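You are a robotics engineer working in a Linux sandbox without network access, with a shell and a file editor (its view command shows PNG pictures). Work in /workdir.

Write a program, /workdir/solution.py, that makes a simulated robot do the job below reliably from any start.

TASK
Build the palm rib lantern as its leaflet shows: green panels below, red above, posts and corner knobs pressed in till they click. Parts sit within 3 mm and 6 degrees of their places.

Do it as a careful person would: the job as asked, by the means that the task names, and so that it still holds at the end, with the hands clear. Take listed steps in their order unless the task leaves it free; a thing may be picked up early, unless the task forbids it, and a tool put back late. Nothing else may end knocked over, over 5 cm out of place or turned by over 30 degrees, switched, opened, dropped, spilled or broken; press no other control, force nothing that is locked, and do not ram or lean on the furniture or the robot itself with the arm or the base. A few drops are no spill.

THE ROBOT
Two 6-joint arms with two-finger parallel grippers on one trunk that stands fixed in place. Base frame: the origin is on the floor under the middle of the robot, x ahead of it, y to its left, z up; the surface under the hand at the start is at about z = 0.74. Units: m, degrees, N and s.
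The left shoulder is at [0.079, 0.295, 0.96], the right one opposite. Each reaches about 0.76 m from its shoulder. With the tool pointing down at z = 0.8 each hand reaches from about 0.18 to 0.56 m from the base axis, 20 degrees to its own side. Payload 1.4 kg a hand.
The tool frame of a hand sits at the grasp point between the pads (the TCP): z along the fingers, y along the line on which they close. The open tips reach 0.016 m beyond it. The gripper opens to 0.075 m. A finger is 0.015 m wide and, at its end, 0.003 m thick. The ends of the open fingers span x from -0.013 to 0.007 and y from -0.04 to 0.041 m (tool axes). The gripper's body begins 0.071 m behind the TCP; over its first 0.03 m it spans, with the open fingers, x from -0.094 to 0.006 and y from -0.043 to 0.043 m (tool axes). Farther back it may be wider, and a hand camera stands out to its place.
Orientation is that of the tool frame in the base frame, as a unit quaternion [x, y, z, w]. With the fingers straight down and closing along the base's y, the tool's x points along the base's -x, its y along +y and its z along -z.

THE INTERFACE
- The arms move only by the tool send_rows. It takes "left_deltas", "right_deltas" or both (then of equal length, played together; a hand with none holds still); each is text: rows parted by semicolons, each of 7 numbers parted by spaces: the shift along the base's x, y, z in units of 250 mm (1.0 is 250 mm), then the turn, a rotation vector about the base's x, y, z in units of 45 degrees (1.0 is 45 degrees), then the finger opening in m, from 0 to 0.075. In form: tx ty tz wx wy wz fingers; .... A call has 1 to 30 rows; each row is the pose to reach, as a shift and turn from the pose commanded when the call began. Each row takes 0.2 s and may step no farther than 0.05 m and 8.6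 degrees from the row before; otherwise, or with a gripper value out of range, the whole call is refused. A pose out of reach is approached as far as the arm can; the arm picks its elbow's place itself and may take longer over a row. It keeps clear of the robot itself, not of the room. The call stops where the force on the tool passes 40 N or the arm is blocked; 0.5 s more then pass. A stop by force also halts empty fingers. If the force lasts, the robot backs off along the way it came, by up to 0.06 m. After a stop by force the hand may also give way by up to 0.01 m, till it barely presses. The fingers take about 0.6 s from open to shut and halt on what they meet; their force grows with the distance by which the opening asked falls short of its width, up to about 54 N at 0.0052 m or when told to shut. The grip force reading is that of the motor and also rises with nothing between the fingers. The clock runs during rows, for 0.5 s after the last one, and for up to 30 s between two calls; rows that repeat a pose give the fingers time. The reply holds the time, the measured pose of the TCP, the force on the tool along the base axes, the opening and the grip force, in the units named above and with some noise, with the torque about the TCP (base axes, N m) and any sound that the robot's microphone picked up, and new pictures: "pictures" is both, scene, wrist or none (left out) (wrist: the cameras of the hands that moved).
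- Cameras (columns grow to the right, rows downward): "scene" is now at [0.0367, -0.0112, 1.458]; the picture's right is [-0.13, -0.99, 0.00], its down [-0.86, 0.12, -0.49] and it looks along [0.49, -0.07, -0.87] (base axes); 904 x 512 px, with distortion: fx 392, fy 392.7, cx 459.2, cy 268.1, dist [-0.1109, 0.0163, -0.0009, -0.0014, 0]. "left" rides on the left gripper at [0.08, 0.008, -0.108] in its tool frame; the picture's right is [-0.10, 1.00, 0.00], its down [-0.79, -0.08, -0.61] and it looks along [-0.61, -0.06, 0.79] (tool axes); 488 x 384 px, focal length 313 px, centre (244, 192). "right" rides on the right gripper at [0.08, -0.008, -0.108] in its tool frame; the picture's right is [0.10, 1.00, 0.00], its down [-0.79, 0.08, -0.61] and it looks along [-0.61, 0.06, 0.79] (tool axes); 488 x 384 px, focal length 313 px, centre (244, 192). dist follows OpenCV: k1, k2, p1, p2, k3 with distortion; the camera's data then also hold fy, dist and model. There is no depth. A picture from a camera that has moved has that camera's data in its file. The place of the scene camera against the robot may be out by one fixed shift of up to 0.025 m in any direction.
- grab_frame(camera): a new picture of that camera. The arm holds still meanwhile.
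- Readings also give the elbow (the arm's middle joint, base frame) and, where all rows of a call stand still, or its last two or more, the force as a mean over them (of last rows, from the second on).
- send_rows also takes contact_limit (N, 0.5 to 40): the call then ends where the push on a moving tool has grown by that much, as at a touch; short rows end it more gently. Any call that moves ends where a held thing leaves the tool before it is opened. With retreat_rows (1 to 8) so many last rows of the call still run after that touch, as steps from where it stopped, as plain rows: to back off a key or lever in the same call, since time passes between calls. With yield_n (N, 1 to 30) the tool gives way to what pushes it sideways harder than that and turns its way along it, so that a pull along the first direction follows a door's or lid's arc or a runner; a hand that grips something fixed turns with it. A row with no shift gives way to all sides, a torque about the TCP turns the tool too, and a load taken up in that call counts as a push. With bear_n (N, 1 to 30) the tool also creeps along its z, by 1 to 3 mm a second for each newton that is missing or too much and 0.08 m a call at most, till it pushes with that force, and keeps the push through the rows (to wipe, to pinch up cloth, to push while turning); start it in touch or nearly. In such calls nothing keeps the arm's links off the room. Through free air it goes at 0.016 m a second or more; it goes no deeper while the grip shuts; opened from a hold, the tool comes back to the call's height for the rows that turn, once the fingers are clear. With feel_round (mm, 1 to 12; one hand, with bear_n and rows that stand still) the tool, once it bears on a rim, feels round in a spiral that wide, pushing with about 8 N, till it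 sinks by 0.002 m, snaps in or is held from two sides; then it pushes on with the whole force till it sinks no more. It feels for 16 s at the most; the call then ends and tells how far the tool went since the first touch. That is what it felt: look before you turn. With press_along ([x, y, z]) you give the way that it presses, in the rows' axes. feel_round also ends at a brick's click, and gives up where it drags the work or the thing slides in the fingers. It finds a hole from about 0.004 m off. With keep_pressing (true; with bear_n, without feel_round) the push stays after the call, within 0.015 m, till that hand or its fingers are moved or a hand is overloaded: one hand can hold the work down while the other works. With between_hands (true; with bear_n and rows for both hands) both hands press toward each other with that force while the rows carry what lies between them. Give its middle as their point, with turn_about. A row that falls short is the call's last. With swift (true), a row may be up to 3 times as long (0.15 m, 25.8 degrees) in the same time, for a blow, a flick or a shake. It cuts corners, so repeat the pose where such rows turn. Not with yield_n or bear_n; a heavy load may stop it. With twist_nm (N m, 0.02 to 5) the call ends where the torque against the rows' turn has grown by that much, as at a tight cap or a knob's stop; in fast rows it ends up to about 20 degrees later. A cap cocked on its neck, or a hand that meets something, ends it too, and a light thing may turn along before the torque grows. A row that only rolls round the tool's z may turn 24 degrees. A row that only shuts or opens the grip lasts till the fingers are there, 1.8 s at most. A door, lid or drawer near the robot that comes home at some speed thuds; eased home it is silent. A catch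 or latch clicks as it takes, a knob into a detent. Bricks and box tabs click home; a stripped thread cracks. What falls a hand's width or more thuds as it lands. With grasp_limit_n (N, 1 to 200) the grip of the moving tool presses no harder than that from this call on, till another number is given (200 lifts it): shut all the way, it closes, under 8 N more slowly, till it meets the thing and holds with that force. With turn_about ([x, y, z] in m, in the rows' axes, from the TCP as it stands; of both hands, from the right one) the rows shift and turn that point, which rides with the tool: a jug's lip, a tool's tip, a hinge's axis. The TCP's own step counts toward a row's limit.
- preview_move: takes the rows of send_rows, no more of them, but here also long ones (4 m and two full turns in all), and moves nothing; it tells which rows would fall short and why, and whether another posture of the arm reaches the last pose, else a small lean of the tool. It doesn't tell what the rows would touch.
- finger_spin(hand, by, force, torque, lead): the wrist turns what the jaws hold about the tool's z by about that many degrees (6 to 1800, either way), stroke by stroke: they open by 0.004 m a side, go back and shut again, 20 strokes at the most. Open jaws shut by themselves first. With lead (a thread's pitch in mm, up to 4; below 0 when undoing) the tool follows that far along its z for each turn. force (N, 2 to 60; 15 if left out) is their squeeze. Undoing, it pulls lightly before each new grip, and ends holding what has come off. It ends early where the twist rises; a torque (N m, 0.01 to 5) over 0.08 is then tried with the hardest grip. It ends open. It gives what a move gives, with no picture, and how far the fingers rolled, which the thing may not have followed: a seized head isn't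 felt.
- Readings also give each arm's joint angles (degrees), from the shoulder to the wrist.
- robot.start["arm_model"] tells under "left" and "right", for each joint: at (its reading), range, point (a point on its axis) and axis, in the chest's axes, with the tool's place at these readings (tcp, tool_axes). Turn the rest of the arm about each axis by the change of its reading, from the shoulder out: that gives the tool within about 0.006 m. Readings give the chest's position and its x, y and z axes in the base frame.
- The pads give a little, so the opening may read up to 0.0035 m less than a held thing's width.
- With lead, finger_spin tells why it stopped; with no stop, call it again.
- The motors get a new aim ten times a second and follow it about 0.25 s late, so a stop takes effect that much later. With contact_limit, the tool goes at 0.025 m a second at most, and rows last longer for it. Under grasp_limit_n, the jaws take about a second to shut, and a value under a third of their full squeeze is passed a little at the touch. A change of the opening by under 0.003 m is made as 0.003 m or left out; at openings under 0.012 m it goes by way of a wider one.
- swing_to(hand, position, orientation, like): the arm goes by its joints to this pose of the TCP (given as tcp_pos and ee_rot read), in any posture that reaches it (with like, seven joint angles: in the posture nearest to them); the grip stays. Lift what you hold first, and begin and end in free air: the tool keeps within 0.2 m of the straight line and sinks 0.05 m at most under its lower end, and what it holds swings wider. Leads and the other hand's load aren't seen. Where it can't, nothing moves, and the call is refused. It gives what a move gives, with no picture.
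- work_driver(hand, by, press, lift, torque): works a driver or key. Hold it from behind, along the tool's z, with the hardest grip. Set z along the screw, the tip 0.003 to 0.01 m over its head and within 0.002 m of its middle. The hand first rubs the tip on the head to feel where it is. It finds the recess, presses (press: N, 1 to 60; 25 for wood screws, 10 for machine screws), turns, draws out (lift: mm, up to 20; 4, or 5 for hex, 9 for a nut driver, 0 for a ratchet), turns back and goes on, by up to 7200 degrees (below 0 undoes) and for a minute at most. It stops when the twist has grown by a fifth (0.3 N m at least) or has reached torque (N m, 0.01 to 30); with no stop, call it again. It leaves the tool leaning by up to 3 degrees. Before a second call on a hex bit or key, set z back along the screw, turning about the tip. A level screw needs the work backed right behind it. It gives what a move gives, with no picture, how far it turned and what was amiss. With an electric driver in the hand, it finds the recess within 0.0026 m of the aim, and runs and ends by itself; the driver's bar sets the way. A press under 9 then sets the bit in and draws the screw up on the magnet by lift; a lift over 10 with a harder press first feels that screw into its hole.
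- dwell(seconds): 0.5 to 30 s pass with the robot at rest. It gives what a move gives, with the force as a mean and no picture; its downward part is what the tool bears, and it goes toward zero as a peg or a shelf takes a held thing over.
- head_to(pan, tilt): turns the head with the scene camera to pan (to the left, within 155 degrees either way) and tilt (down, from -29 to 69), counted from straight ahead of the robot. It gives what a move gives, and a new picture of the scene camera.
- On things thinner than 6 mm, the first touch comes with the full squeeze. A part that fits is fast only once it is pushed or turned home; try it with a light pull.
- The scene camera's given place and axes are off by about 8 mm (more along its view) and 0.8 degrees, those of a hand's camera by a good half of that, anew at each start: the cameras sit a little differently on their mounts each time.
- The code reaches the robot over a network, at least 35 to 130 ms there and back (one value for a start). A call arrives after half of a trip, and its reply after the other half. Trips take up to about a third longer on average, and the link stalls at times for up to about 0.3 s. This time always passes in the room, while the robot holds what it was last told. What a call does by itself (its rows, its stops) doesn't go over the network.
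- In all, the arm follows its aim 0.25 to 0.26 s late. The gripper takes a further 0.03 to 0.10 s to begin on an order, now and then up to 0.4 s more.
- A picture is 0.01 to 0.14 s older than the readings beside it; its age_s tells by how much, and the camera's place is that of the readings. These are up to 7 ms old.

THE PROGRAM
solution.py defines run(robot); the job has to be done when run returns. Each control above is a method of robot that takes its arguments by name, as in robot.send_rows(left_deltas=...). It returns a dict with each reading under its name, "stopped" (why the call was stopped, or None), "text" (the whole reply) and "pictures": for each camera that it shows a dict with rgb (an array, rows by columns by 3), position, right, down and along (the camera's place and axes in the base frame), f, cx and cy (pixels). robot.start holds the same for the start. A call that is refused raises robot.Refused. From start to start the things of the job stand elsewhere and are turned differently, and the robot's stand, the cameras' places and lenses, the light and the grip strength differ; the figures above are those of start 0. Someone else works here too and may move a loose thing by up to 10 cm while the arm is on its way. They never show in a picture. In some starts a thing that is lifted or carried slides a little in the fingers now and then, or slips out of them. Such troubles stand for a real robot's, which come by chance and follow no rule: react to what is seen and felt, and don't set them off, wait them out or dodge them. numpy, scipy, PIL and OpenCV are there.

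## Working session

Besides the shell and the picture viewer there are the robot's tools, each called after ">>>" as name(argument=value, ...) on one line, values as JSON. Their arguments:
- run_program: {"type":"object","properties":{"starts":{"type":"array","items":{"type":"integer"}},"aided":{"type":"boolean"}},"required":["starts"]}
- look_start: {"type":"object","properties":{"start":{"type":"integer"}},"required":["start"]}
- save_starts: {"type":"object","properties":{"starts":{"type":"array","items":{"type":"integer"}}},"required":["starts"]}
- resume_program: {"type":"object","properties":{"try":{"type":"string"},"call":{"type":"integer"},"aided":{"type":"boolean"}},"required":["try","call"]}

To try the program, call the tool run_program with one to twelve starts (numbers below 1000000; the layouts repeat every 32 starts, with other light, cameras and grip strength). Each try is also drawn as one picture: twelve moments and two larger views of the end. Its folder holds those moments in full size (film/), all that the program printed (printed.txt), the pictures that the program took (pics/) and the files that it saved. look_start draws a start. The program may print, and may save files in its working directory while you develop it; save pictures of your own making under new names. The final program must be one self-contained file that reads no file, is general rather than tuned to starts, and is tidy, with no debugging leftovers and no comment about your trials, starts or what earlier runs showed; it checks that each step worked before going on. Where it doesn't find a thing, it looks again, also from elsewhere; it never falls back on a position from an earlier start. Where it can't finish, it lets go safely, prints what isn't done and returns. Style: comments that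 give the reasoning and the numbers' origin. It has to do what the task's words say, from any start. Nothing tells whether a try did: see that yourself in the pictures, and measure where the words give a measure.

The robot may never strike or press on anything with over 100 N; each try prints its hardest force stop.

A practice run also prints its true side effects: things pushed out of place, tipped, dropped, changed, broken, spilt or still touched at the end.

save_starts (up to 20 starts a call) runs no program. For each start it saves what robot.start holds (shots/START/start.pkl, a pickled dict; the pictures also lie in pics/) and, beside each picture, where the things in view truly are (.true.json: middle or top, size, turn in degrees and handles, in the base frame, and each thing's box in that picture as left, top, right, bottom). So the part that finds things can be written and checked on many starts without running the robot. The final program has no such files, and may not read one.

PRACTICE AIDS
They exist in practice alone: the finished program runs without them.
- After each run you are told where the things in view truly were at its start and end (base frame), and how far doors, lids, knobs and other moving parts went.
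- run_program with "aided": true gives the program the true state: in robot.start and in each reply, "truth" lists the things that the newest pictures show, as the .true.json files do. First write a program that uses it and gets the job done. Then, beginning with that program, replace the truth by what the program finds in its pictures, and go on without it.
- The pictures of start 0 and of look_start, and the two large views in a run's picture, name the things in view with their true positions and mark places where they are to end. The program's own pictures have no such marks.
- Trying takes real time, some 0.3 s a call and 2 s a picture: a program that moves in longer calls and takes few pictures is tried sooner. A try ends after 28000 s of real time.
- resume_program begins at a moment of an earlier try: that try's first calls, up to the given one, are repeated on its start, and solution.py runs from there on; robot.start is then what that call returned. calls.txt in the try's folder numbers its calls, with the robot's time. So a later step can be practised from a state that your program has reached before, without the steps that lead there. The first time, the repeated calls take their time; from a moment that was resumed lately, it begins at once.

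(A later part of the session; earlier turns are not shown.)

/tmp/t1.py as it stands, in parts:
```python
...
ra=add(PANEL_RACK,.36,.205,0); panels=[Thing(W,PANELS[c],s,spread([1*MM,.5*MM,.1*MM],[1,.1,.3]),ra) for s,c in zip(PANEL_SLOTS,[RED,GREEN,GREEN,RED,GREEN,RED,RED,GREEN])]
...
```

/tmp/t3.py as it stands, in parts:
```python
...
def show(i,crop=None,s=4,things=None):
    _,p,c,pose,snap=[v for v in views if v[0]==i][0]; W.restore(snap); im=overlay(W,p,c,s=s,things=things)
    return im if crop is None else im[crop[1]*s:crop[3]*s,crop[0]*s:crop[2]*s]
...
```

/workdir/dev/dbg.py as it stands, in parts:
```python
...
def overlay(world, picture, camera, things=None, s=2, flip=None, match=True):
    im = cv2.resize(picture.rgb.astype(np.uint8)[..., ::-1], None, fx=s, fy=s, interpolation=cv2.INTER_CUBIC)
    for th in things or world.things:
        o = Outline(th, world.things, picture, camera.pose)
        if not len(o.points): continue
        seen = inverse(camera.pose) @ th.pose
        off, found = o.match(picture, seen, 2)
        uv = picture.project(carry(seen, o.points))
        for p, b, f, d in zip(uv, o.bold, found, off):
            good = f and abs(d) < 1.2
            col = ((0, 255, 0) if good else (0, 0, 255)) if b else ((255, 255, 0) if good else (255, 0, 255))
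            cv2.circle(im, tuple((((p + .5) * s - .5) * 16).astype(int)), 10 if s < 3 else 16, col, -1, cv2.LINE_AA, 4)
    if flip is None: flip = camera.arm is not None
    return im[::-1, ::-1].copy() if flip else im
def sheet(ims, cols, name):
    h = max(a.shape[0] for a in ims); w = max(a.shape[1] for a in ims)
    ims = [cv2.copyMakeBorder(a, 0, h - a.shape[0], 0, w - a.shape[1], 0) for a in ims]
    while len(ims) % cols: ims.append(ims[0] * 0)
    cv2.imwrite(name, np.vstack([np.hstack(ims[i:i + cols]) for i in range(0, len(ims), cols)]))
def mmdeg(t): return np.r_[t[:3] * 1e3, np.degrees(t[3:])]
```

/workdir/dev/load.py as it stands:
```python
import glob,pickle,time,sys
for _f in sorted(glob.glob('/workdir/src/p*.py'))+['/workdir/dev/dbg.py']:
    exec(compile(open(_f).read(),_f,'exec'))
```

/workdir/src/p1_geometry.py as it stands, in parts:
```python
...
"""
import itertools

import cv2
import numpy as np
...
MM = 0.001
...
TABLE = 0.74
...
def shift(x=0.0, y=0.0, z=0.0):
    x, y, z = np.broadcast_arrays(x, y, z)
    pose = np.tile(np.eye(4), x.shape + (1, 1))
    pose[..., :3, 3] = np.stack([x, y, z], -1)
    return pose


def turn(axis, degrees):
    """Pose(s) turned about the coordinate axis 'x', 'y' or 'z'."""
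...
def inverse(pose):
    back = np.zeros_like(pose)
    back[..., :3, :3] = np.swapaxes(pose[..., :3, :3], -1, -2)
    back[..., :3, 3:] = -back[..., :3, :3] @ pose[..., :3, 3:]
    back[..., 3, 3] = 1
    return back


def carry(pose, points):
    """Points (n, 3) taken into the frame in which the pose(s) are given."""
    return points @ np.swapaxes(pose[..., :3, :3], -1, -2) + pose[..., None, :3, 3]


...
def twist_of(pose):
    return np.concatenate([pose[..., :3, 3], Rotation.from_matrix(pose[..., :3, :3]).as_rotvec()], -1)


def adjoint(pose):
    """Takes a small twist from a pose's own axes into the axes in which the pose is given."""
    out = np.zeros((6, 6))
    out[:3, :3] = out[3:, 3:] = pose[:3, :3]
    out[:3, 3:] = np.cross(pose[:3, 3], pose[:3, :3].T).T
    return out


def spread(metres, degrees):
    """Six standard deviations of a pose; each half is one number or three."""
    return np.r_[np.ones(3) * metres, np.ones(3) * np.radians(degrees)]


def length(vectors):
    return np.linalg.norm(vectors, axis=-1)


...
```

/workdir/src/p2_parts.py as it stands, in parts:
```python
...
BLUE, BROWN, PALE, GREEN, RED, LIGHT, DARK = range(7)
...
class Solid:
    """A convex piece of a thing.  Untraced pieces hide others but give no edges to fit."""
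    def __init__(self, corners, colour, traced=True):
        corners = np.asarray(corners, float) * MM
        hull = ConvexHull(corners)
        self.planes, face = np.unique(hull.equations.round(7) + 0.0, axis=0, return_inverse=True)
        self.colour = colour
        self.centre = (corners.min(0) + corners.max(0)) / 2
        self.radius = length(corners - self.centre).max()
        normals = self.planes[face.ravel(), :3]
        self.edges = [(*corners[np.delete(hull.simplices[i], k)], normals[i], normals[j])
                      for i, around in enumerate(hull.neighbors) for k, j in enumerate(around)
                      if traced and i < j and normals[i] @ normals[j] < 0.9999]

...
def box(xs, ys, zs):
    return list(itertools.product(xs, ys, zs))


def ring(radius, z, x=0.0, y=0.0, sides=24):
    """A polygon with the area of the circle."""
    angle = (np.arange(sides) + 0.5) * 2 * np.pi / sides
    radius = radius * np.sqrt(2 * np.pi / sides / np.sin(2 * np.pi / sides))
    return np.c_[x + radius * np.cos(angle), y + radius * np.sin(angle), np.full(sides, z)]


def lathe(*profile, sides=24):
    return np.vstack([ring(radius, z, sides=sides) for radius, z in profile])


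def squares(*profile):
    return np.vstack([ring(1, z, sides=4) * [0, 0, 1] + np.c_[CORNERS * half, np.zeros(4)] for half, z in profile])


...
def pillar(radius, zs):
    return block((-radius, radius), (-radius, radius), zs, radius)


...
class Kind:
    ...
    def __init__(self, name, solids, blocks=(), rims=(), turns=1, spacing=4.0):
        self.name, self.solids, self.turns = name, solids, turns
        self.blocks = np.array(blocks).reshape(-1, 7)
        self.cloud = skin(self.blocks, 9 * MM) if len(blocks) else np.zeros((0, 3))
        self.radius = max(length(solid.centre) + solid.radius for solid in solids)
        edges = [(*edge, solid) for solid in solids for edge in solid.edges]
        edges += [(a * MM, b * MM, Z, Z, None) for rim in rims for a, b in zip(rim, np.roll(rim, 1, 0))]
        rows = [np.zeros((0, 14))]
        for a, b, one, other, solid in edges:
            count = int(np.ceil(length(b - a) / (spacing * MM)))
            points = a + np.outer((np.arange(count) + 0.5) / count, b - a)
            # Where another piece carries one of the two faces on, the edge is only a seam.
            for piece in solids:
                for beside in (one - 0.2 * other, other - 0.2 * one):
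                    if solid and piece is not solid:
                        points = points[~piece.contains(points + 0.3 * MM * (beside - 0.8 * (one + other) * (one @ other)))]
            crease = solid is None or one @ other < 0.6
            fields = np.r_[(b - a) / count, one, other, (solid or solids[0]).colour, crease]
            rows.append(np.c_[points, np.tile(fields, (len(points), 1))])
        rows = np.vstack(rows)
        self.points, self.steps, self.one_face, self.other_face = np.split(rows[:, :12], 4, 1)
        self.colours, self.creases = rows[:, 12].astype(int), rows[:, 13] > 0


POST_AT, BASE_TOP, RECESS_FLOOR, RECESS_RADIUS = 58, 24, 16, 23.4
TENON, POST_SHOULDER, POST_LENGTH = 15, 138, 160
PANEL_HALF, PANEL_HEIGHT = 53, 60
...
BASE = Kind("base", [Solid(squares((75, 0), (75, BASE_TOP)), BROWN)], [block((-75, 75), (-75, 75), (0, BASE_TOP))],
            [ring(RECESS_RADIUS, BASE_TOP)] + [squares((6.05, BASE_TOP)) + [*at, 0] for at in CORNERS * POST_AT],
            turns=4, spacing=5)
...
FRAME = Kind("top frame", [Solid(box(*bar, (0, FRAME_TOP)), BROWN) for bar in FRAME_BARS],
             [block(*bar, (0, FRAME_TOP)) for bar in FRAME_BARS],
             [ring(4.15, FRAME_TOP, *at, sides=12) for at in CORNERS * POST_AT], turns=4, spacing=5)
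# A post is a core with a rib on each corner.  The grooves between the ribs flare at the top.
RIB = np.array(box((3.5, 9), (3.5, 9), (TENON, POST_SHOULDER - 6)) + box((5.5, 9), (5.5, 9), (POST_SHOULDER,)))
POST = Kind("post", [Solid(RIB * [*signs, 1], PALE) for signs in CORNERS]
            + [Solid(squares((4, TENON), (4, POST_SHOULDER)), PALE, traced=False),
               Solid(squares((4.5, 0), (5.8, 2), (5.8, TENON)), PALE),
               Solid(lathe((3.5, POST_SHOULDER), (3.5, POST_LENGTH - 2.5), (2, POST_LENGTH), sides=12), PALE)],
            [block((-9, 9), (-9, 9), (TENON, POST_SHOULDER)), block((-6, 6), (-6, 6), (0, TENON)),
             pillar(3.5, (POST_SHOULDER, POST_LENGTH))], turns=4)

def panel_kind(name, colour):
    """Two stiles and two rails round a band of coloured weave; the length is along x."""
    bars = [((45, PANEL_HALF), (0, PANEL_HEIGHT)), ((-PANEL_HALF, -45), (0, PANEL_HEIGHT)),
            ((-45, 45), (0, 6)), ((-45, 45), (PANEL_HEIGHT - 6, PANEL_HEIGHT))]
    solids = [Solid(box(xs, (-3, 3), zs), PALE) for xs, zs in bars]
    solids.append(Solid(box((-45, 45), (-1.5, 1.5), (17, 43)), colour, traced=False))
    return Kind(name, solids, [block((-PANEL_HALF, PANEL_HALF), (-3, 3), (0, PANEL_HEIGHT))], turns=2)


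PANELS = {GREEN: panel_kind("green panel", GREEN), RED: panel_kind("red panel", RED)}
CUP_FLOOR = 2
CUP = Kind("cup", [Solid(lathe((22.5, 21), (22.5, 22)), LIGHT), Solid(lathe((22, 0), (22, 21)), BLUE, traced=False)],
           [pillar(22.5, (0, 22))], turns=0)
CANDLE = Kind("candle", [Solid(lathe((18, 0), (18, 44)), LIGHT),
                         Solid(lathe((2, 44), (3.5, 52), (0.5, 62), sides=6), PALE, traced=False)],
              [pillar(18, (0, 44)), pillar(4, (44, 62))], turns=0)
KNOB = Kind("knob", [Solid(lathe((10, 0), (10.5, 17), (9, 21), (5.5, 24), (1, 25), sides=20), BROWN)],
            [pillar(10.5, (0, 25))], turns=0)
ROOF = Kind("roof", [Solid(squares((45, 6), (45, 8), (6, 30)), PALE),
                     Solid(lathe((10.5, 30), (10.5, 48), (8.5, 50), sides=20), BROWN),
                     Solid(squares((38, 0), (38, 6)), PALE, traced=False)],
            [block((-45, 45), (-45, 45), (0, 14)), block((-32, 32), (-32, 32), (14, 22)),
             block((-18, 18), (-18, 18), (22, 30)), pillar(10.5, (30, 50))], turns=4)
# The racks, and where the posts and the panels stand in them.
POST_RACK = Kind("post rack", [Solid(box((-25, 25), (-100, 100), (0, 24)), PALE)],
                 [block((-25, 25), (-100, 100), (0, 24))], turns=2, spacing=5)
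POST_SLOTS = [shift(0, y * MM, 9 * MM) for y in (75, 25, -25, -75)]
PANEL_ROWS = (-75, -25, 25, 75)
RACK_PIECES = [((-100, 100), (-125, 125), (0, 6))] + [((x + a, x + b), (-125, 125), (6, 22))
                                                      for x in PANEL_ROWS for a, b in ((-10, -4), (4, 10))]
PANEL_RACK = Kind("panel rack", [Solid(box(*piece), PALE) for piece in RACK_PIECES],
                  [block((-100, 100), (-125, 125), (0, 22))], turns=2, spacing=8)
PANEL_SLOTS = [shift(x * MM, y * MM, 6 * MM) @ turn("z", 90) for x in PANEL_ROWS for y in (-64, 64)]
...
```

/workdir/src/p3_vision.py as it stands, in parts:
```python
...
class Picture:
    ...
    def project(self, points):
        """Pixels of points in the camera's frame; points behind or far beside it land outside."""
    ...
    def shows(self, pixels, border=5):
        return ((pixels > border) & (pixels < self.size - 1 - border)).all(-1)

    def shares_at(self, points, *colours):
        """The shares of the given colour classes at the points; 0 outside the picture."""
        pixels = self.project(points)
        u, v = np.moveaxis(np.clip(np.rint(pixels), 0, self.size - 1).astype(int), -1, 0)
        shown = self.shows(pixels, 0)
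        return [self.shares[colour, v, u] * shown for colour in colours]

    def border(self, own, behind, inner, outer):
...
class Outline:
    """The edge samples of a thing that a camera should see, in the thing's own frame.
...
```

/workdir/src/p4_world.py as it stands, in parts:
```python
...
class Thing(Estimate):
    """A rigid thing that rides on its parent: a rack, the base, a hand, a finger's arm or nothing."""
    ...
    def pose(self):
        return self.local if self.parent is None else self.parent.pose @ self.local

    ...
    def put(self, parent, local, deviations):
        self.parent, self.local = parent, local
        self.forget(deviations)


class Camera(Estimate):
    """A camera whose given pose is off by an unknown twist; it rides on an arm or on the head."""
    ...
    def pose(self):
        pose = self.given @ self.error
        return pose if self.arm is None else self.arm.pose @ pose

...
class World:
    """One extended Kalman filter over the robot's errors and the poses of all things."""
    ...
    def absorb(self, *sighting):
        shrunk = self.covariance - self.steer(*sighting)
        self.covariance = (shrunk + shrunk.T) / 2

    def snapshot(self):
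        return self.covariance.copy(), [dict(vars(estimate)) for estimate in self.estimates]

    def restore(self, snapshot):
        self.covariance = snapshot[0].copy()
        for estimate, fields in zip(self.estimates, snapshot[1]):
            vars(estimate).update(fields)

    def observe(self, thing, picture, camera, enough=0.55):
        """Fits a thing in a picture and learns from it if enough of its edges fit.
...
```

```bash
cd /workdir/src; python3 - <<'E'
s=open('p2_parts.py').read()
s=s.replace("TENON, POST_SHOULDER, POST_LENGTH = 15, 138, 160","TENON, POST_SHOULDER, POST_LENGTH = 15, 137, 160")
s=s.replace("(TENON, POST_SHOULDER - 6)) + box((5.5, 9), (5.5, 9)","(TENON, POST_SHOULDER - 5)) + box((5.7, 9), (5.7, 9)")
s=s.replace("lathe((3.5, POST_SHOULDER), (3.5, POST_LENGTH - 2.5), (2, POST_LENGTH), sides=12)","lathe((3.8, POST_SHOULDER), (3.8, POST_LENGTH - 2.5), (1.8, POST_LENGTH), sides=12)").replace("pillar(3.5, (POST_SH","pillar(3.8, (POST_SH")
s=s.replace('''Solid(lathe((22.5, 21), (22.5, 22)), LIGHT), Solid(lathe((22, 0), (22, 21)), BLUE, traced=False)],
           [pillar(22.5, (0, 22))], turns=0)''','''Solid(lathe((22.3, 20.6), (22.3, 21.6)), LIGHT), Solid(lathe((22, 0), (22, 20.6)), BLUE, traced=False)],
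           [pillar(22.5, (0, 22))], [ring(19.3, 21.6)], turns=0)''')
s=s.replace("lathe((18, 0), (18, 44))","lathe((18, 0), (18, 42.2))").replace("lathe((2, 44), (3.5, 52)","lathe((2, 42.2), (3.5, 52)").replace("pillar(18, (0, 44)), pillar(4, (44, 62))","pillar(18, (0, 43)), pillar(4, (43, 62))")
s=s.replace("lathe((10, 0), (10.5, 17), (9, 21), (5.5, 24), (1, 25), sides=20)","lathe((10, 0), (10.3, 16.8), (8.4, 21), (4.4, 24), (1, 25), sides=20)")
s=s.replace("squares((45, 6), (45, 8), (6, 30))","squares((45, 9.5), (45, 11.6), (6, 32.6))").replace("lathe((10.5, 30), (10.5, 48)","lathe((10.5, 31), (10.5, 48)").replace("squares((38, 0), (38, 6))","squares((38, 0), (38, 9.5))")
s=s.replace("(-25, 25), (-100, 100)","(-30, 30), (-100, 100)")
s=s.replace("(-125, 125), (6, 22))","(-125, 125), (6, 21))").replace("((-10, -4), (4, 10))","((-12.2, -4.2), (4.2, 12.2))")
open('p2_parts.py','w').write(s)
E
cd /workdir; cat > /tmp/t4.py <<'E'
exec(open('/tmp/t3.py').read())
I=[v[0] for v in views]
for t in panels: print(mmdeg(twist_of(inverse(ra.pose)@t.pose@turn('z',-90))))
sheet([show(I[18],(130,180,400,370),3),show(I[19],(100,150,370,340),3),show(I[14],(130,120,400,384),3)[100:670],show(I[3],(0,120,270,310),3)],2,'/tmp/a.png')
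E
sed -i 's/10 if s < 3 else 16/10 if s < 3 else 22/' dev/dbg.py; python3 /tmp/t4.py all v | tail -16 | cut -c1-330
```

```text
21 {'base0': 0.93, 'candle7': 0.93, 'knob8': 0.95, 'roof9': 0.96, 'post rack10': 1.0}
22 {'base0': 0.98, 'candle7': 0.84, 'roof9': 0.97, 'post rack10': 1.0}
26 {'base0': 0.99, 'panel rack11': 0.99, 'red panel12': 0.81, 'green panel13': 0.88, 'green panel14': 0.69, 'red panel15': 0.9, 'green panel16': 0.6, 'red panel17': 0.88, 'red panel18': 1.0, 'green panel19': 0.99}
27 {'base0': 0.99, 'cup6': 0.91, 'panel rack11': 0.99, 'red panel12': 0.94, 'green panel13': 0.93, 'green panel14': 0.47, 'red panel15': 0.76, 'green panel16': 0.89, 'red panel17': 0.97, 'red panel18': 0.95, 'green panel19': 0.93}
28 {'base0': 0.99, 'cup6': 0.96, 'panel rack11': 0.93, 'red panel12': 0.97, 'green panel13': 0.91, 'green panel14': 0.82, 'red panel15': 0.8, 'green panel16': 0.91, 'red panel17': 0.73, 'red panel18': 0.96, 'green panel19': 0.97}
29 {'base0': 0.99, 'panel rack11': 0.97, 'red panel12': 0.99, 'green panel13': 0.63, 'green panel14': 0.9, 'red panel15': 0.91, 'green panel16': 0.72, 'red panel17': 0.99, 'red panel18': 0.88, 'green panel19': 0.85}
30 {'base0': 1.0, 'panel rack11': 0.94, 'green panel13': 0.73, 'green panel14': 0.49, 'red panel15': 0.78, 'green panel16': 0.96, 'red panel17': 0.95, 'red panel18': 0.75, 'green panel19': 0.74}
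31 {'base0': 1.0, 'cup6': 1.0, 'knob8': 1.0, 'panel rack11': 1.0, 'green panel16': 1.0, 'red panel18': 0.56}
[-75.17 -64.01   5.88   0.05  -0.27   0.03]
[-75.38  63.99   5.9    0.04  -0.11  -0.01]
[-24.98 -63.94   5.91   0.02  -0.57   0.03]
[-24.99  63.92   5.9   -0.01  -0.54  -0.1 ]
[ 25.32 -64.     5.93   0.04  -0.91   0.05]
[23.57 63.71  5.86 -0.03  0.83 -0.11]
[ 75.16 -64.03   5.91  -0.02  -0.77  -0.01]
[75.94 64.11  6.   -0.   -1.64 -0.17]
```

View /tmp/a.png

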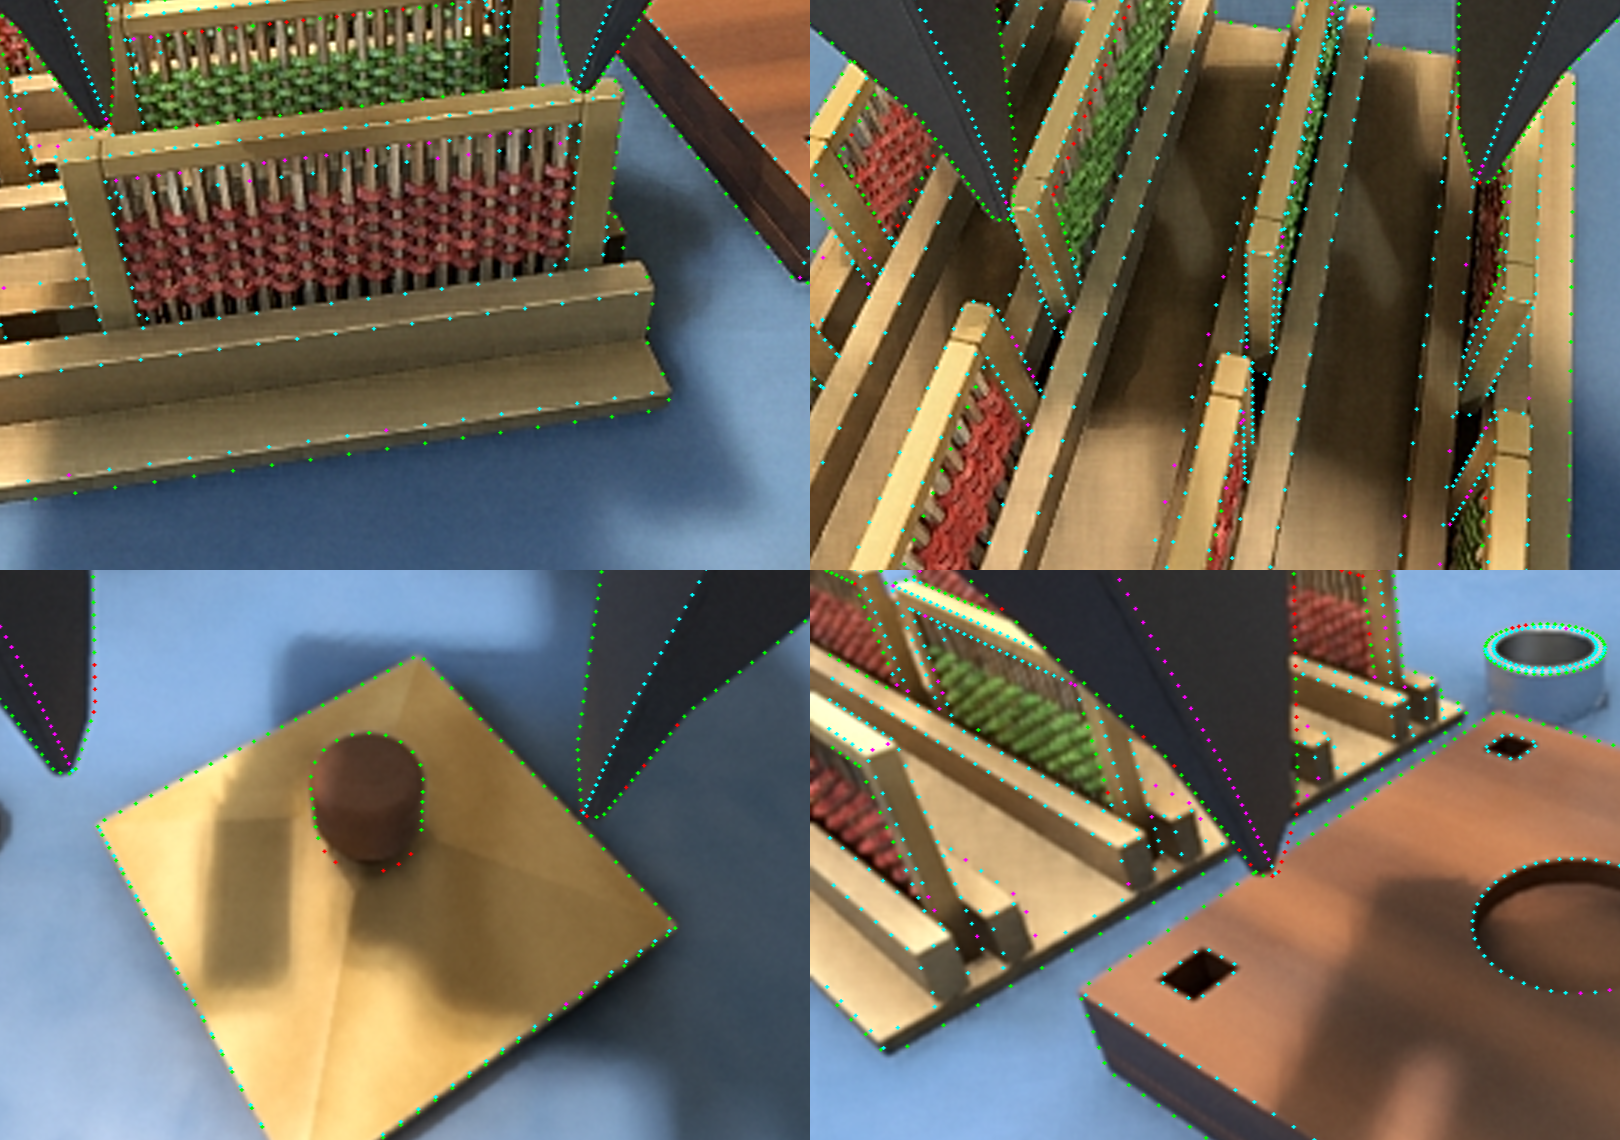

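```bash
cd /workdir/src; python3 - <<'E'
s=open('p2_parts.py').read()
s=s.replace("((-45, 45), (0, 6)), ((-45, 45), (PANEL_HEIGHT - 6, PANEL_HEIGHT))","((-45, 45), (0, 7)), ((-45, 45), (PANEL_HEIGHT - 7, PANEL_HEIGHT))")
s=s.replace("        self.colour = colour\n","        self.corners, self.colour = corners, colour\n")
s=s.replace("""        self.name, self.solids, self.turns = name, solids, turns
""","""        self.name, self.solids, self.turns, self.colour = name, solids, turns, solids[0].colour
""").replace("(solid or solids[0]).colour, crease","(solid or self).colour, crease")
open('p2_parts.py','w').write(s)
s=open('p1_geometry.py').read()
s=s.replace("import itertools\n","import itertools\nfrom types import SimpleNamespace\n")
open('p1_geometry.py','w').write(s)
s=open('p3_vision.py').read()
s=s.replace('''    def shares_at(self, points, *colours):
        """The shares of the given colour classes at the points; 0 outside the picture."""
        pixels = self.project(points)
        u, v = np.moveaxis(np.clip(np.rint(pixels), 0, self.size - 1).astype(int), -1, 0)
        shown = self.shows(pixels, 0)
        return [self.shares[colour, v, u] * shown for colour in colours]
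''','''    def shares_at(self, points, *colours, layers=None):
        """The shares of the given colour classes at the points; 0 outside the picture."""
        pixels = self.project(points)
        u, v = np.moveaxis(np.clip(np.rint(pixels), 0, self.size - 1).astype(int), -1, 0)
        shown = self.shows(pixels, 0)
        return [(self.shares if layers is None else layers)[colour, v, u] * shown for colour in colours]

    def covered(self, things, camera):
        """Mask of the pixels that these things account for, with a rim of one pixel."""
        mask = np.zeros(self.rgb.shape[:2], np.uint8)
        for thing in things:
            for solid in thing.kind.solids:
                corners = carry(inverse(camera) @ thing.pose, solid.corners)
                if corners[:, 2].min() > 0.01:
                    cv2.fillConvexPoly(mask, cv2.convexHull(np.rint(self.project(corners)).astype(np.int32)), 1)
        return cv2.dilate(mask, np.ones((3, 3), np.uint8))
''')
s+='''

def propose(kind, rests, picture, camera, known, area):
    """Likely poses of a kind of thing on the table, best first, each with a score from 0 to 1.

    rests are the ways in which it may lie at the origin, area the ranges of x and y.  A pose scores
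    where its outline parts the thing's colour from the table's, or from a thing that is known.
    """
    tile, to_camera = 0.048, inverse(camera)
    covered = picture.covered(known, camera)
    layers = np.stack([picture.shares[kind.colour] * (1 - covered), np.maximum(picture.shares[BLUE], 0.5 * covered), covered])
    within = np.array(box(*[np.arange(-tile / 2, tile / 2, 0.004)] * 2, [0]))
    size = np.ptp(kind.cloud, axis=0).max()
    found = []
    for centre in np.array(box(*[np.arange(low + tile / 2, high + tile / 2, tile) for low, high in area], [TABLE])):
        # Most tiles can be passed over, as they show too little of the colour for the thing's size.
        around = within[:, None] * max(1.5, 1.2 * size / tile) + centre + np.outer([0, 0.5, 1], Z) * min(size, 0.03)
        if picture.shares_at(carry(to_camera, around), 0, layers=layers)[0].mean() < min(0.2, 8 * size ** 2):
            continue
        for rest in rests:
            pose = shift(*centre) @ rest
            outline = Outline(SimpleNamespace(kind=kind, pose=pose), [], picture, camera)
            chosen = np.flatnonzero(outline.bold & (outline.colours == kind.colour))
            chosen = chosen[::1 + len(chosen) // 50]
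            if len(chosen) < 6:
                continue
            probe = outline.out[chosen] * (3 if size > 0.07 else 1.5)
            inner, outer = (carry(to_camera, carry(pose, outline.points[chosen] + k * probe) + within[:, None])
                            for k in (-1, 1.3))
            own, hidden = picture.shares_at(inner, 0, 2, layers=layers)
            table, = picture.shares_at(outer, 1, layers=layers)
            weights = outline.pixels[chosen] + 1e-6
            # What known things hide counts neither way, up to a half of the outline.
            scores = (own * table) @ weights / np.maximum((1 - hidden) @ weights, weights.sum() / 2)
            found.append((scores.max(), shift(*within[scores.argmax()]) @ pose))
    best = []
    for score, pose in sorted(found, key=lambda pair: -pair[0]):
        if all(length(pose[:2, 3] - other[:2, 3]) > 0.02 for _, other in best):
            best.append((score, pose))
    return best
'''
open('p3_vision.py','w').write(s)
s=open('p4_world.py').read()
s+='''
    def discard(self, thing):
        """Takes a thing out again; its place in the state is freed if it was the last one."""
        self.things.remove(thing)
        if self.estimates[-1] is thing:
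            self.estimates.pop()
            self.covariance = self.covariance[:thing.slots.start, :thing.slots.start]

    def locate(self, thing, rests, picture, camera, area):
        """Looks all over the area for a thing that lies on the table; True if it is there."""
        before = self.snapshot()
        known = [other for other in self.things if thing not in (other, other.parent)]
        tried = []
        for score, pose in propose(thing.kind, rests, picture, camera.pose, known, area)[:3]:
            if score < 0.25:
                break
            # The guess says where it is for this camera; where it is on the table is left open.
            level = adjoint(inverse(pose) @ shift(*pose[:3, 3]))
            thing.put(None, pose, np.zeros(6))
            self.covariance[thing.slots, thing.slots] = level @ np.diag(on_table(0.1, 4 * bool(thing.kind.turns)) ** 2) @ level.T
            back = np.linalg.inv(level)
            self.absorb(thing, camera, np.zeros(6), back.T @ np.diag([1, 1, 0, 0, 0, 0]) @ back / (4 * MM) ** 2, np.zeros(6))
            share = self.observe(thing, picture, camera) or 0
            if share >= 0.55:
                tried.append((share + score, self.snapshot()))
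            self.restore(before)
        if tried:
            self.restore(max(tried, key=lambda pair: pair[0])[1])
        return bool(tried)


def on_table(metres, degrees):
    """Deviations of a thing that stands on the table, so can only slide and turn."""
    return spread([metres, metres, 0.1 * MM], [0.05, 0.05, degrees])


def upright(kind):
    """The ways in which a kind can stand, in steps of 7.5 degrees."""
    return turn("z", np.arange(-180, 180, 7.5) / kind.turns)[::kind.turns] if kind.turns else np.eye(4)[None]
'''
open('p4_world.py','w').write(s)
E
cd /workdir; cat > /tmp/s1.py <<'E'
exec(open('/workdir/dev/load.py').read())
import json
ims=[]
for d in sorted(glob.glob('/workdir/runs/00[89]_*'),key=lambda d:int(d.split('start')[1])):
    n=int(d.split('start')[1]); o=pickle.load(open(d+'/log.pkl','rb'))[-1][4]; t0=time.time()
    W=World(); cam=Camera(W,spread([15*MM,15*MM,20*MM],1)); p=Picture(o['pictures']['scene']); cam.given=p.given
    out=[]; area=((.12,.8),(-.7,.6))
    for kind,name in [(PANEL_RACK,''),(BASE,'lantern base'),(FRAME,'top frame'),(POST_RACK,''),(ROOF,'lantern roof'),(CANDLE,'battery candle'),(CUP,'candle cup')]+[(KNOB,'')]*4:
        th=Thing(W,kind,np.eye(4),np.zeros(6))
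        if kind is POST_RACK: ch=[Thing(W,POST,s,spread(.3*MM,.3),th) for s in POST_SLOTS]
        if kind is PANEL_RACK: ch=[Thing(W,PANELS[GREEN],s,spread(.3*MM,.3),th) for s in PANEL_SLOTS]
        pr=propose(kind,upright(kind),p,cam.pose,[t for t in W.things if th not in (t,t.parent)],area) if 'p' in sys.argv else []
        if W.locate(th,upright(kind),p,cam,area):
            tr=[t for t in o['truth'] if t['name']==name]; sh=W.observe(th,p,cam,2)
            out.append('%s %s %.2f%s'%(kind.name[:7],'%d,%d'%tuple((th.pose[:2,3]-(tr[0]['centre'][:2] if tr else 0))*1e3),sh,'(%s)'%','.join('%.2f'%a for a,b in pr[:2])))
        else: out.append(kind.name+' MISSING'+'(%s)'%','.join('%.2f'%a for a,b in pr[:2])); W.discard(th)
    print(n,'%.0fs'%(time.time()-t0),' | '.join(out),flush=True)
    ims.append(overlay(W,p,cam,s=1)[60:430,130:780])
sheet(ims,3,'/tmp/a.png')
E
python3 /tmp/s1.py p
```

```text
0 26s panel r 464,358 0.99(0.57,0.46) | base 2,1 1.00(1.00,0.99) | top fra -3,1 1.00(1.00,0.38) | post ra 548,-159 1.00(0.79,0.50) | roof 0,3 0.97(1.00,0.41) | candle 2,6 0.99(0.69,0.51) | cup 3,6 0.96(0.95,0.48) | knob 451,-248 1.00(1.00,1.00) | knob 323,-144 1.00(1.00,0.95) | knob 259,-142 1.00(0.95,0.92) | knob MISSING(0.92,0.15)
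1 28s panel r 443,301 0.98(0.55,0.41) | base -17,-2 1.00(0.99,0.83) | top fra -23,-3 1.00(1.00,0.47) | post ra 527,-213 0.91(0.81,0.52) | roof -20,-2 1.00(0.98,0.35) | candle -18,-3 0.95(0.96,0.47) | cup -19,-3 0.91(0.91,0.50) | knob 582,-64 1.00(0.97,0.90) | knob 418,-137 1.00(0.90,0.73) | knob 308,25 1.00(0.73,0.67) | knob MISSING(0.73,0.19)
2 27s panel r 499,364 0.98(0.54,0.33) | base -5,9 1.00(0.98,0.75) | top fra 1,11 1.00(0.98,0.33) | post ra 600,-145 0.98(0.69,0.51) | roof 4,15 0.98(1.00,0.37) | candle 3,13 1.00(0.92,0.57) | cup -4,13 0.95(0.95,0.49) | knob 513,-96 1.00(0.89,0.81) | knob 419,-61 1.00(0.81,0.72) | knob 673,-13 1.00(0.72,0.09) | knob MISSING(0.08,0.04)
3 33s panel r 508,411 0.98(0.55,0.38) | base -3,4 0.99(1.00,0.95) | top fra -7,4 1.00(0.99,0.41) | post ra 592,-106 1.00(0.77,0.49) | roof -5,3 0.98(1.00,0.33) | candle -3,5 0.93(0.74,0.50) | cup -2,2 0.90(0.93,0.50) | knob 621,38 1.00(0.82,0.73) | knob 329,114 1.00(0.78,0.74) | knob 351,67 1.00(0.73,0.72) | knob 543,-25 1.00(0.69,0.12)
4 31s panel r 494,421 0.96(0.54,0.49) | base -15,16 1.00(0.94,0.77) | top fra -20,15 1.00(0.98,0.38) | post ra 579,-94 1.00(0.75,0.49) | roof -17,15 0.98(1.00,0.36) | candle -15,17 0.96(0.85,0.47) | cup -15,17 0.97(0.99,0.50) | knob 407,-59 1.00(0.92,0.78) | knob 462,50 1.00(0.78,0.65) | knob 291,-21 1.00(0.69,0.11) | knob MISSING(0.11,0.09)Traceback (most recent call last):
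  File "/tmp/s1.py", line 15, in <module>
    out.append('%s %s %.2f%s'%(kind.name[:7],'%d,%d'%tuple((th.pose[:2,3]-(tr[0]['centre'][:2] if tr else 0))*1e3),sh,'(%s)'%','.join('%.2f'%a for a,b in pr[:2])))
               ~~~~~~~~~~~~~~^~~~~~~~~~~~~~~~~~~~~~~~~~~~~~~~~~~~~~~~~~~~~~~~~~~~~~~~~~~~~~~~~~~~~~~~~~~~~~~~~~~~~~~~~~~~~~~~~~~~~~~~~~~~~~~~~~~~~~~~~~~~~~~~~~~~~
TypeError: must be real number, not NoneType
```

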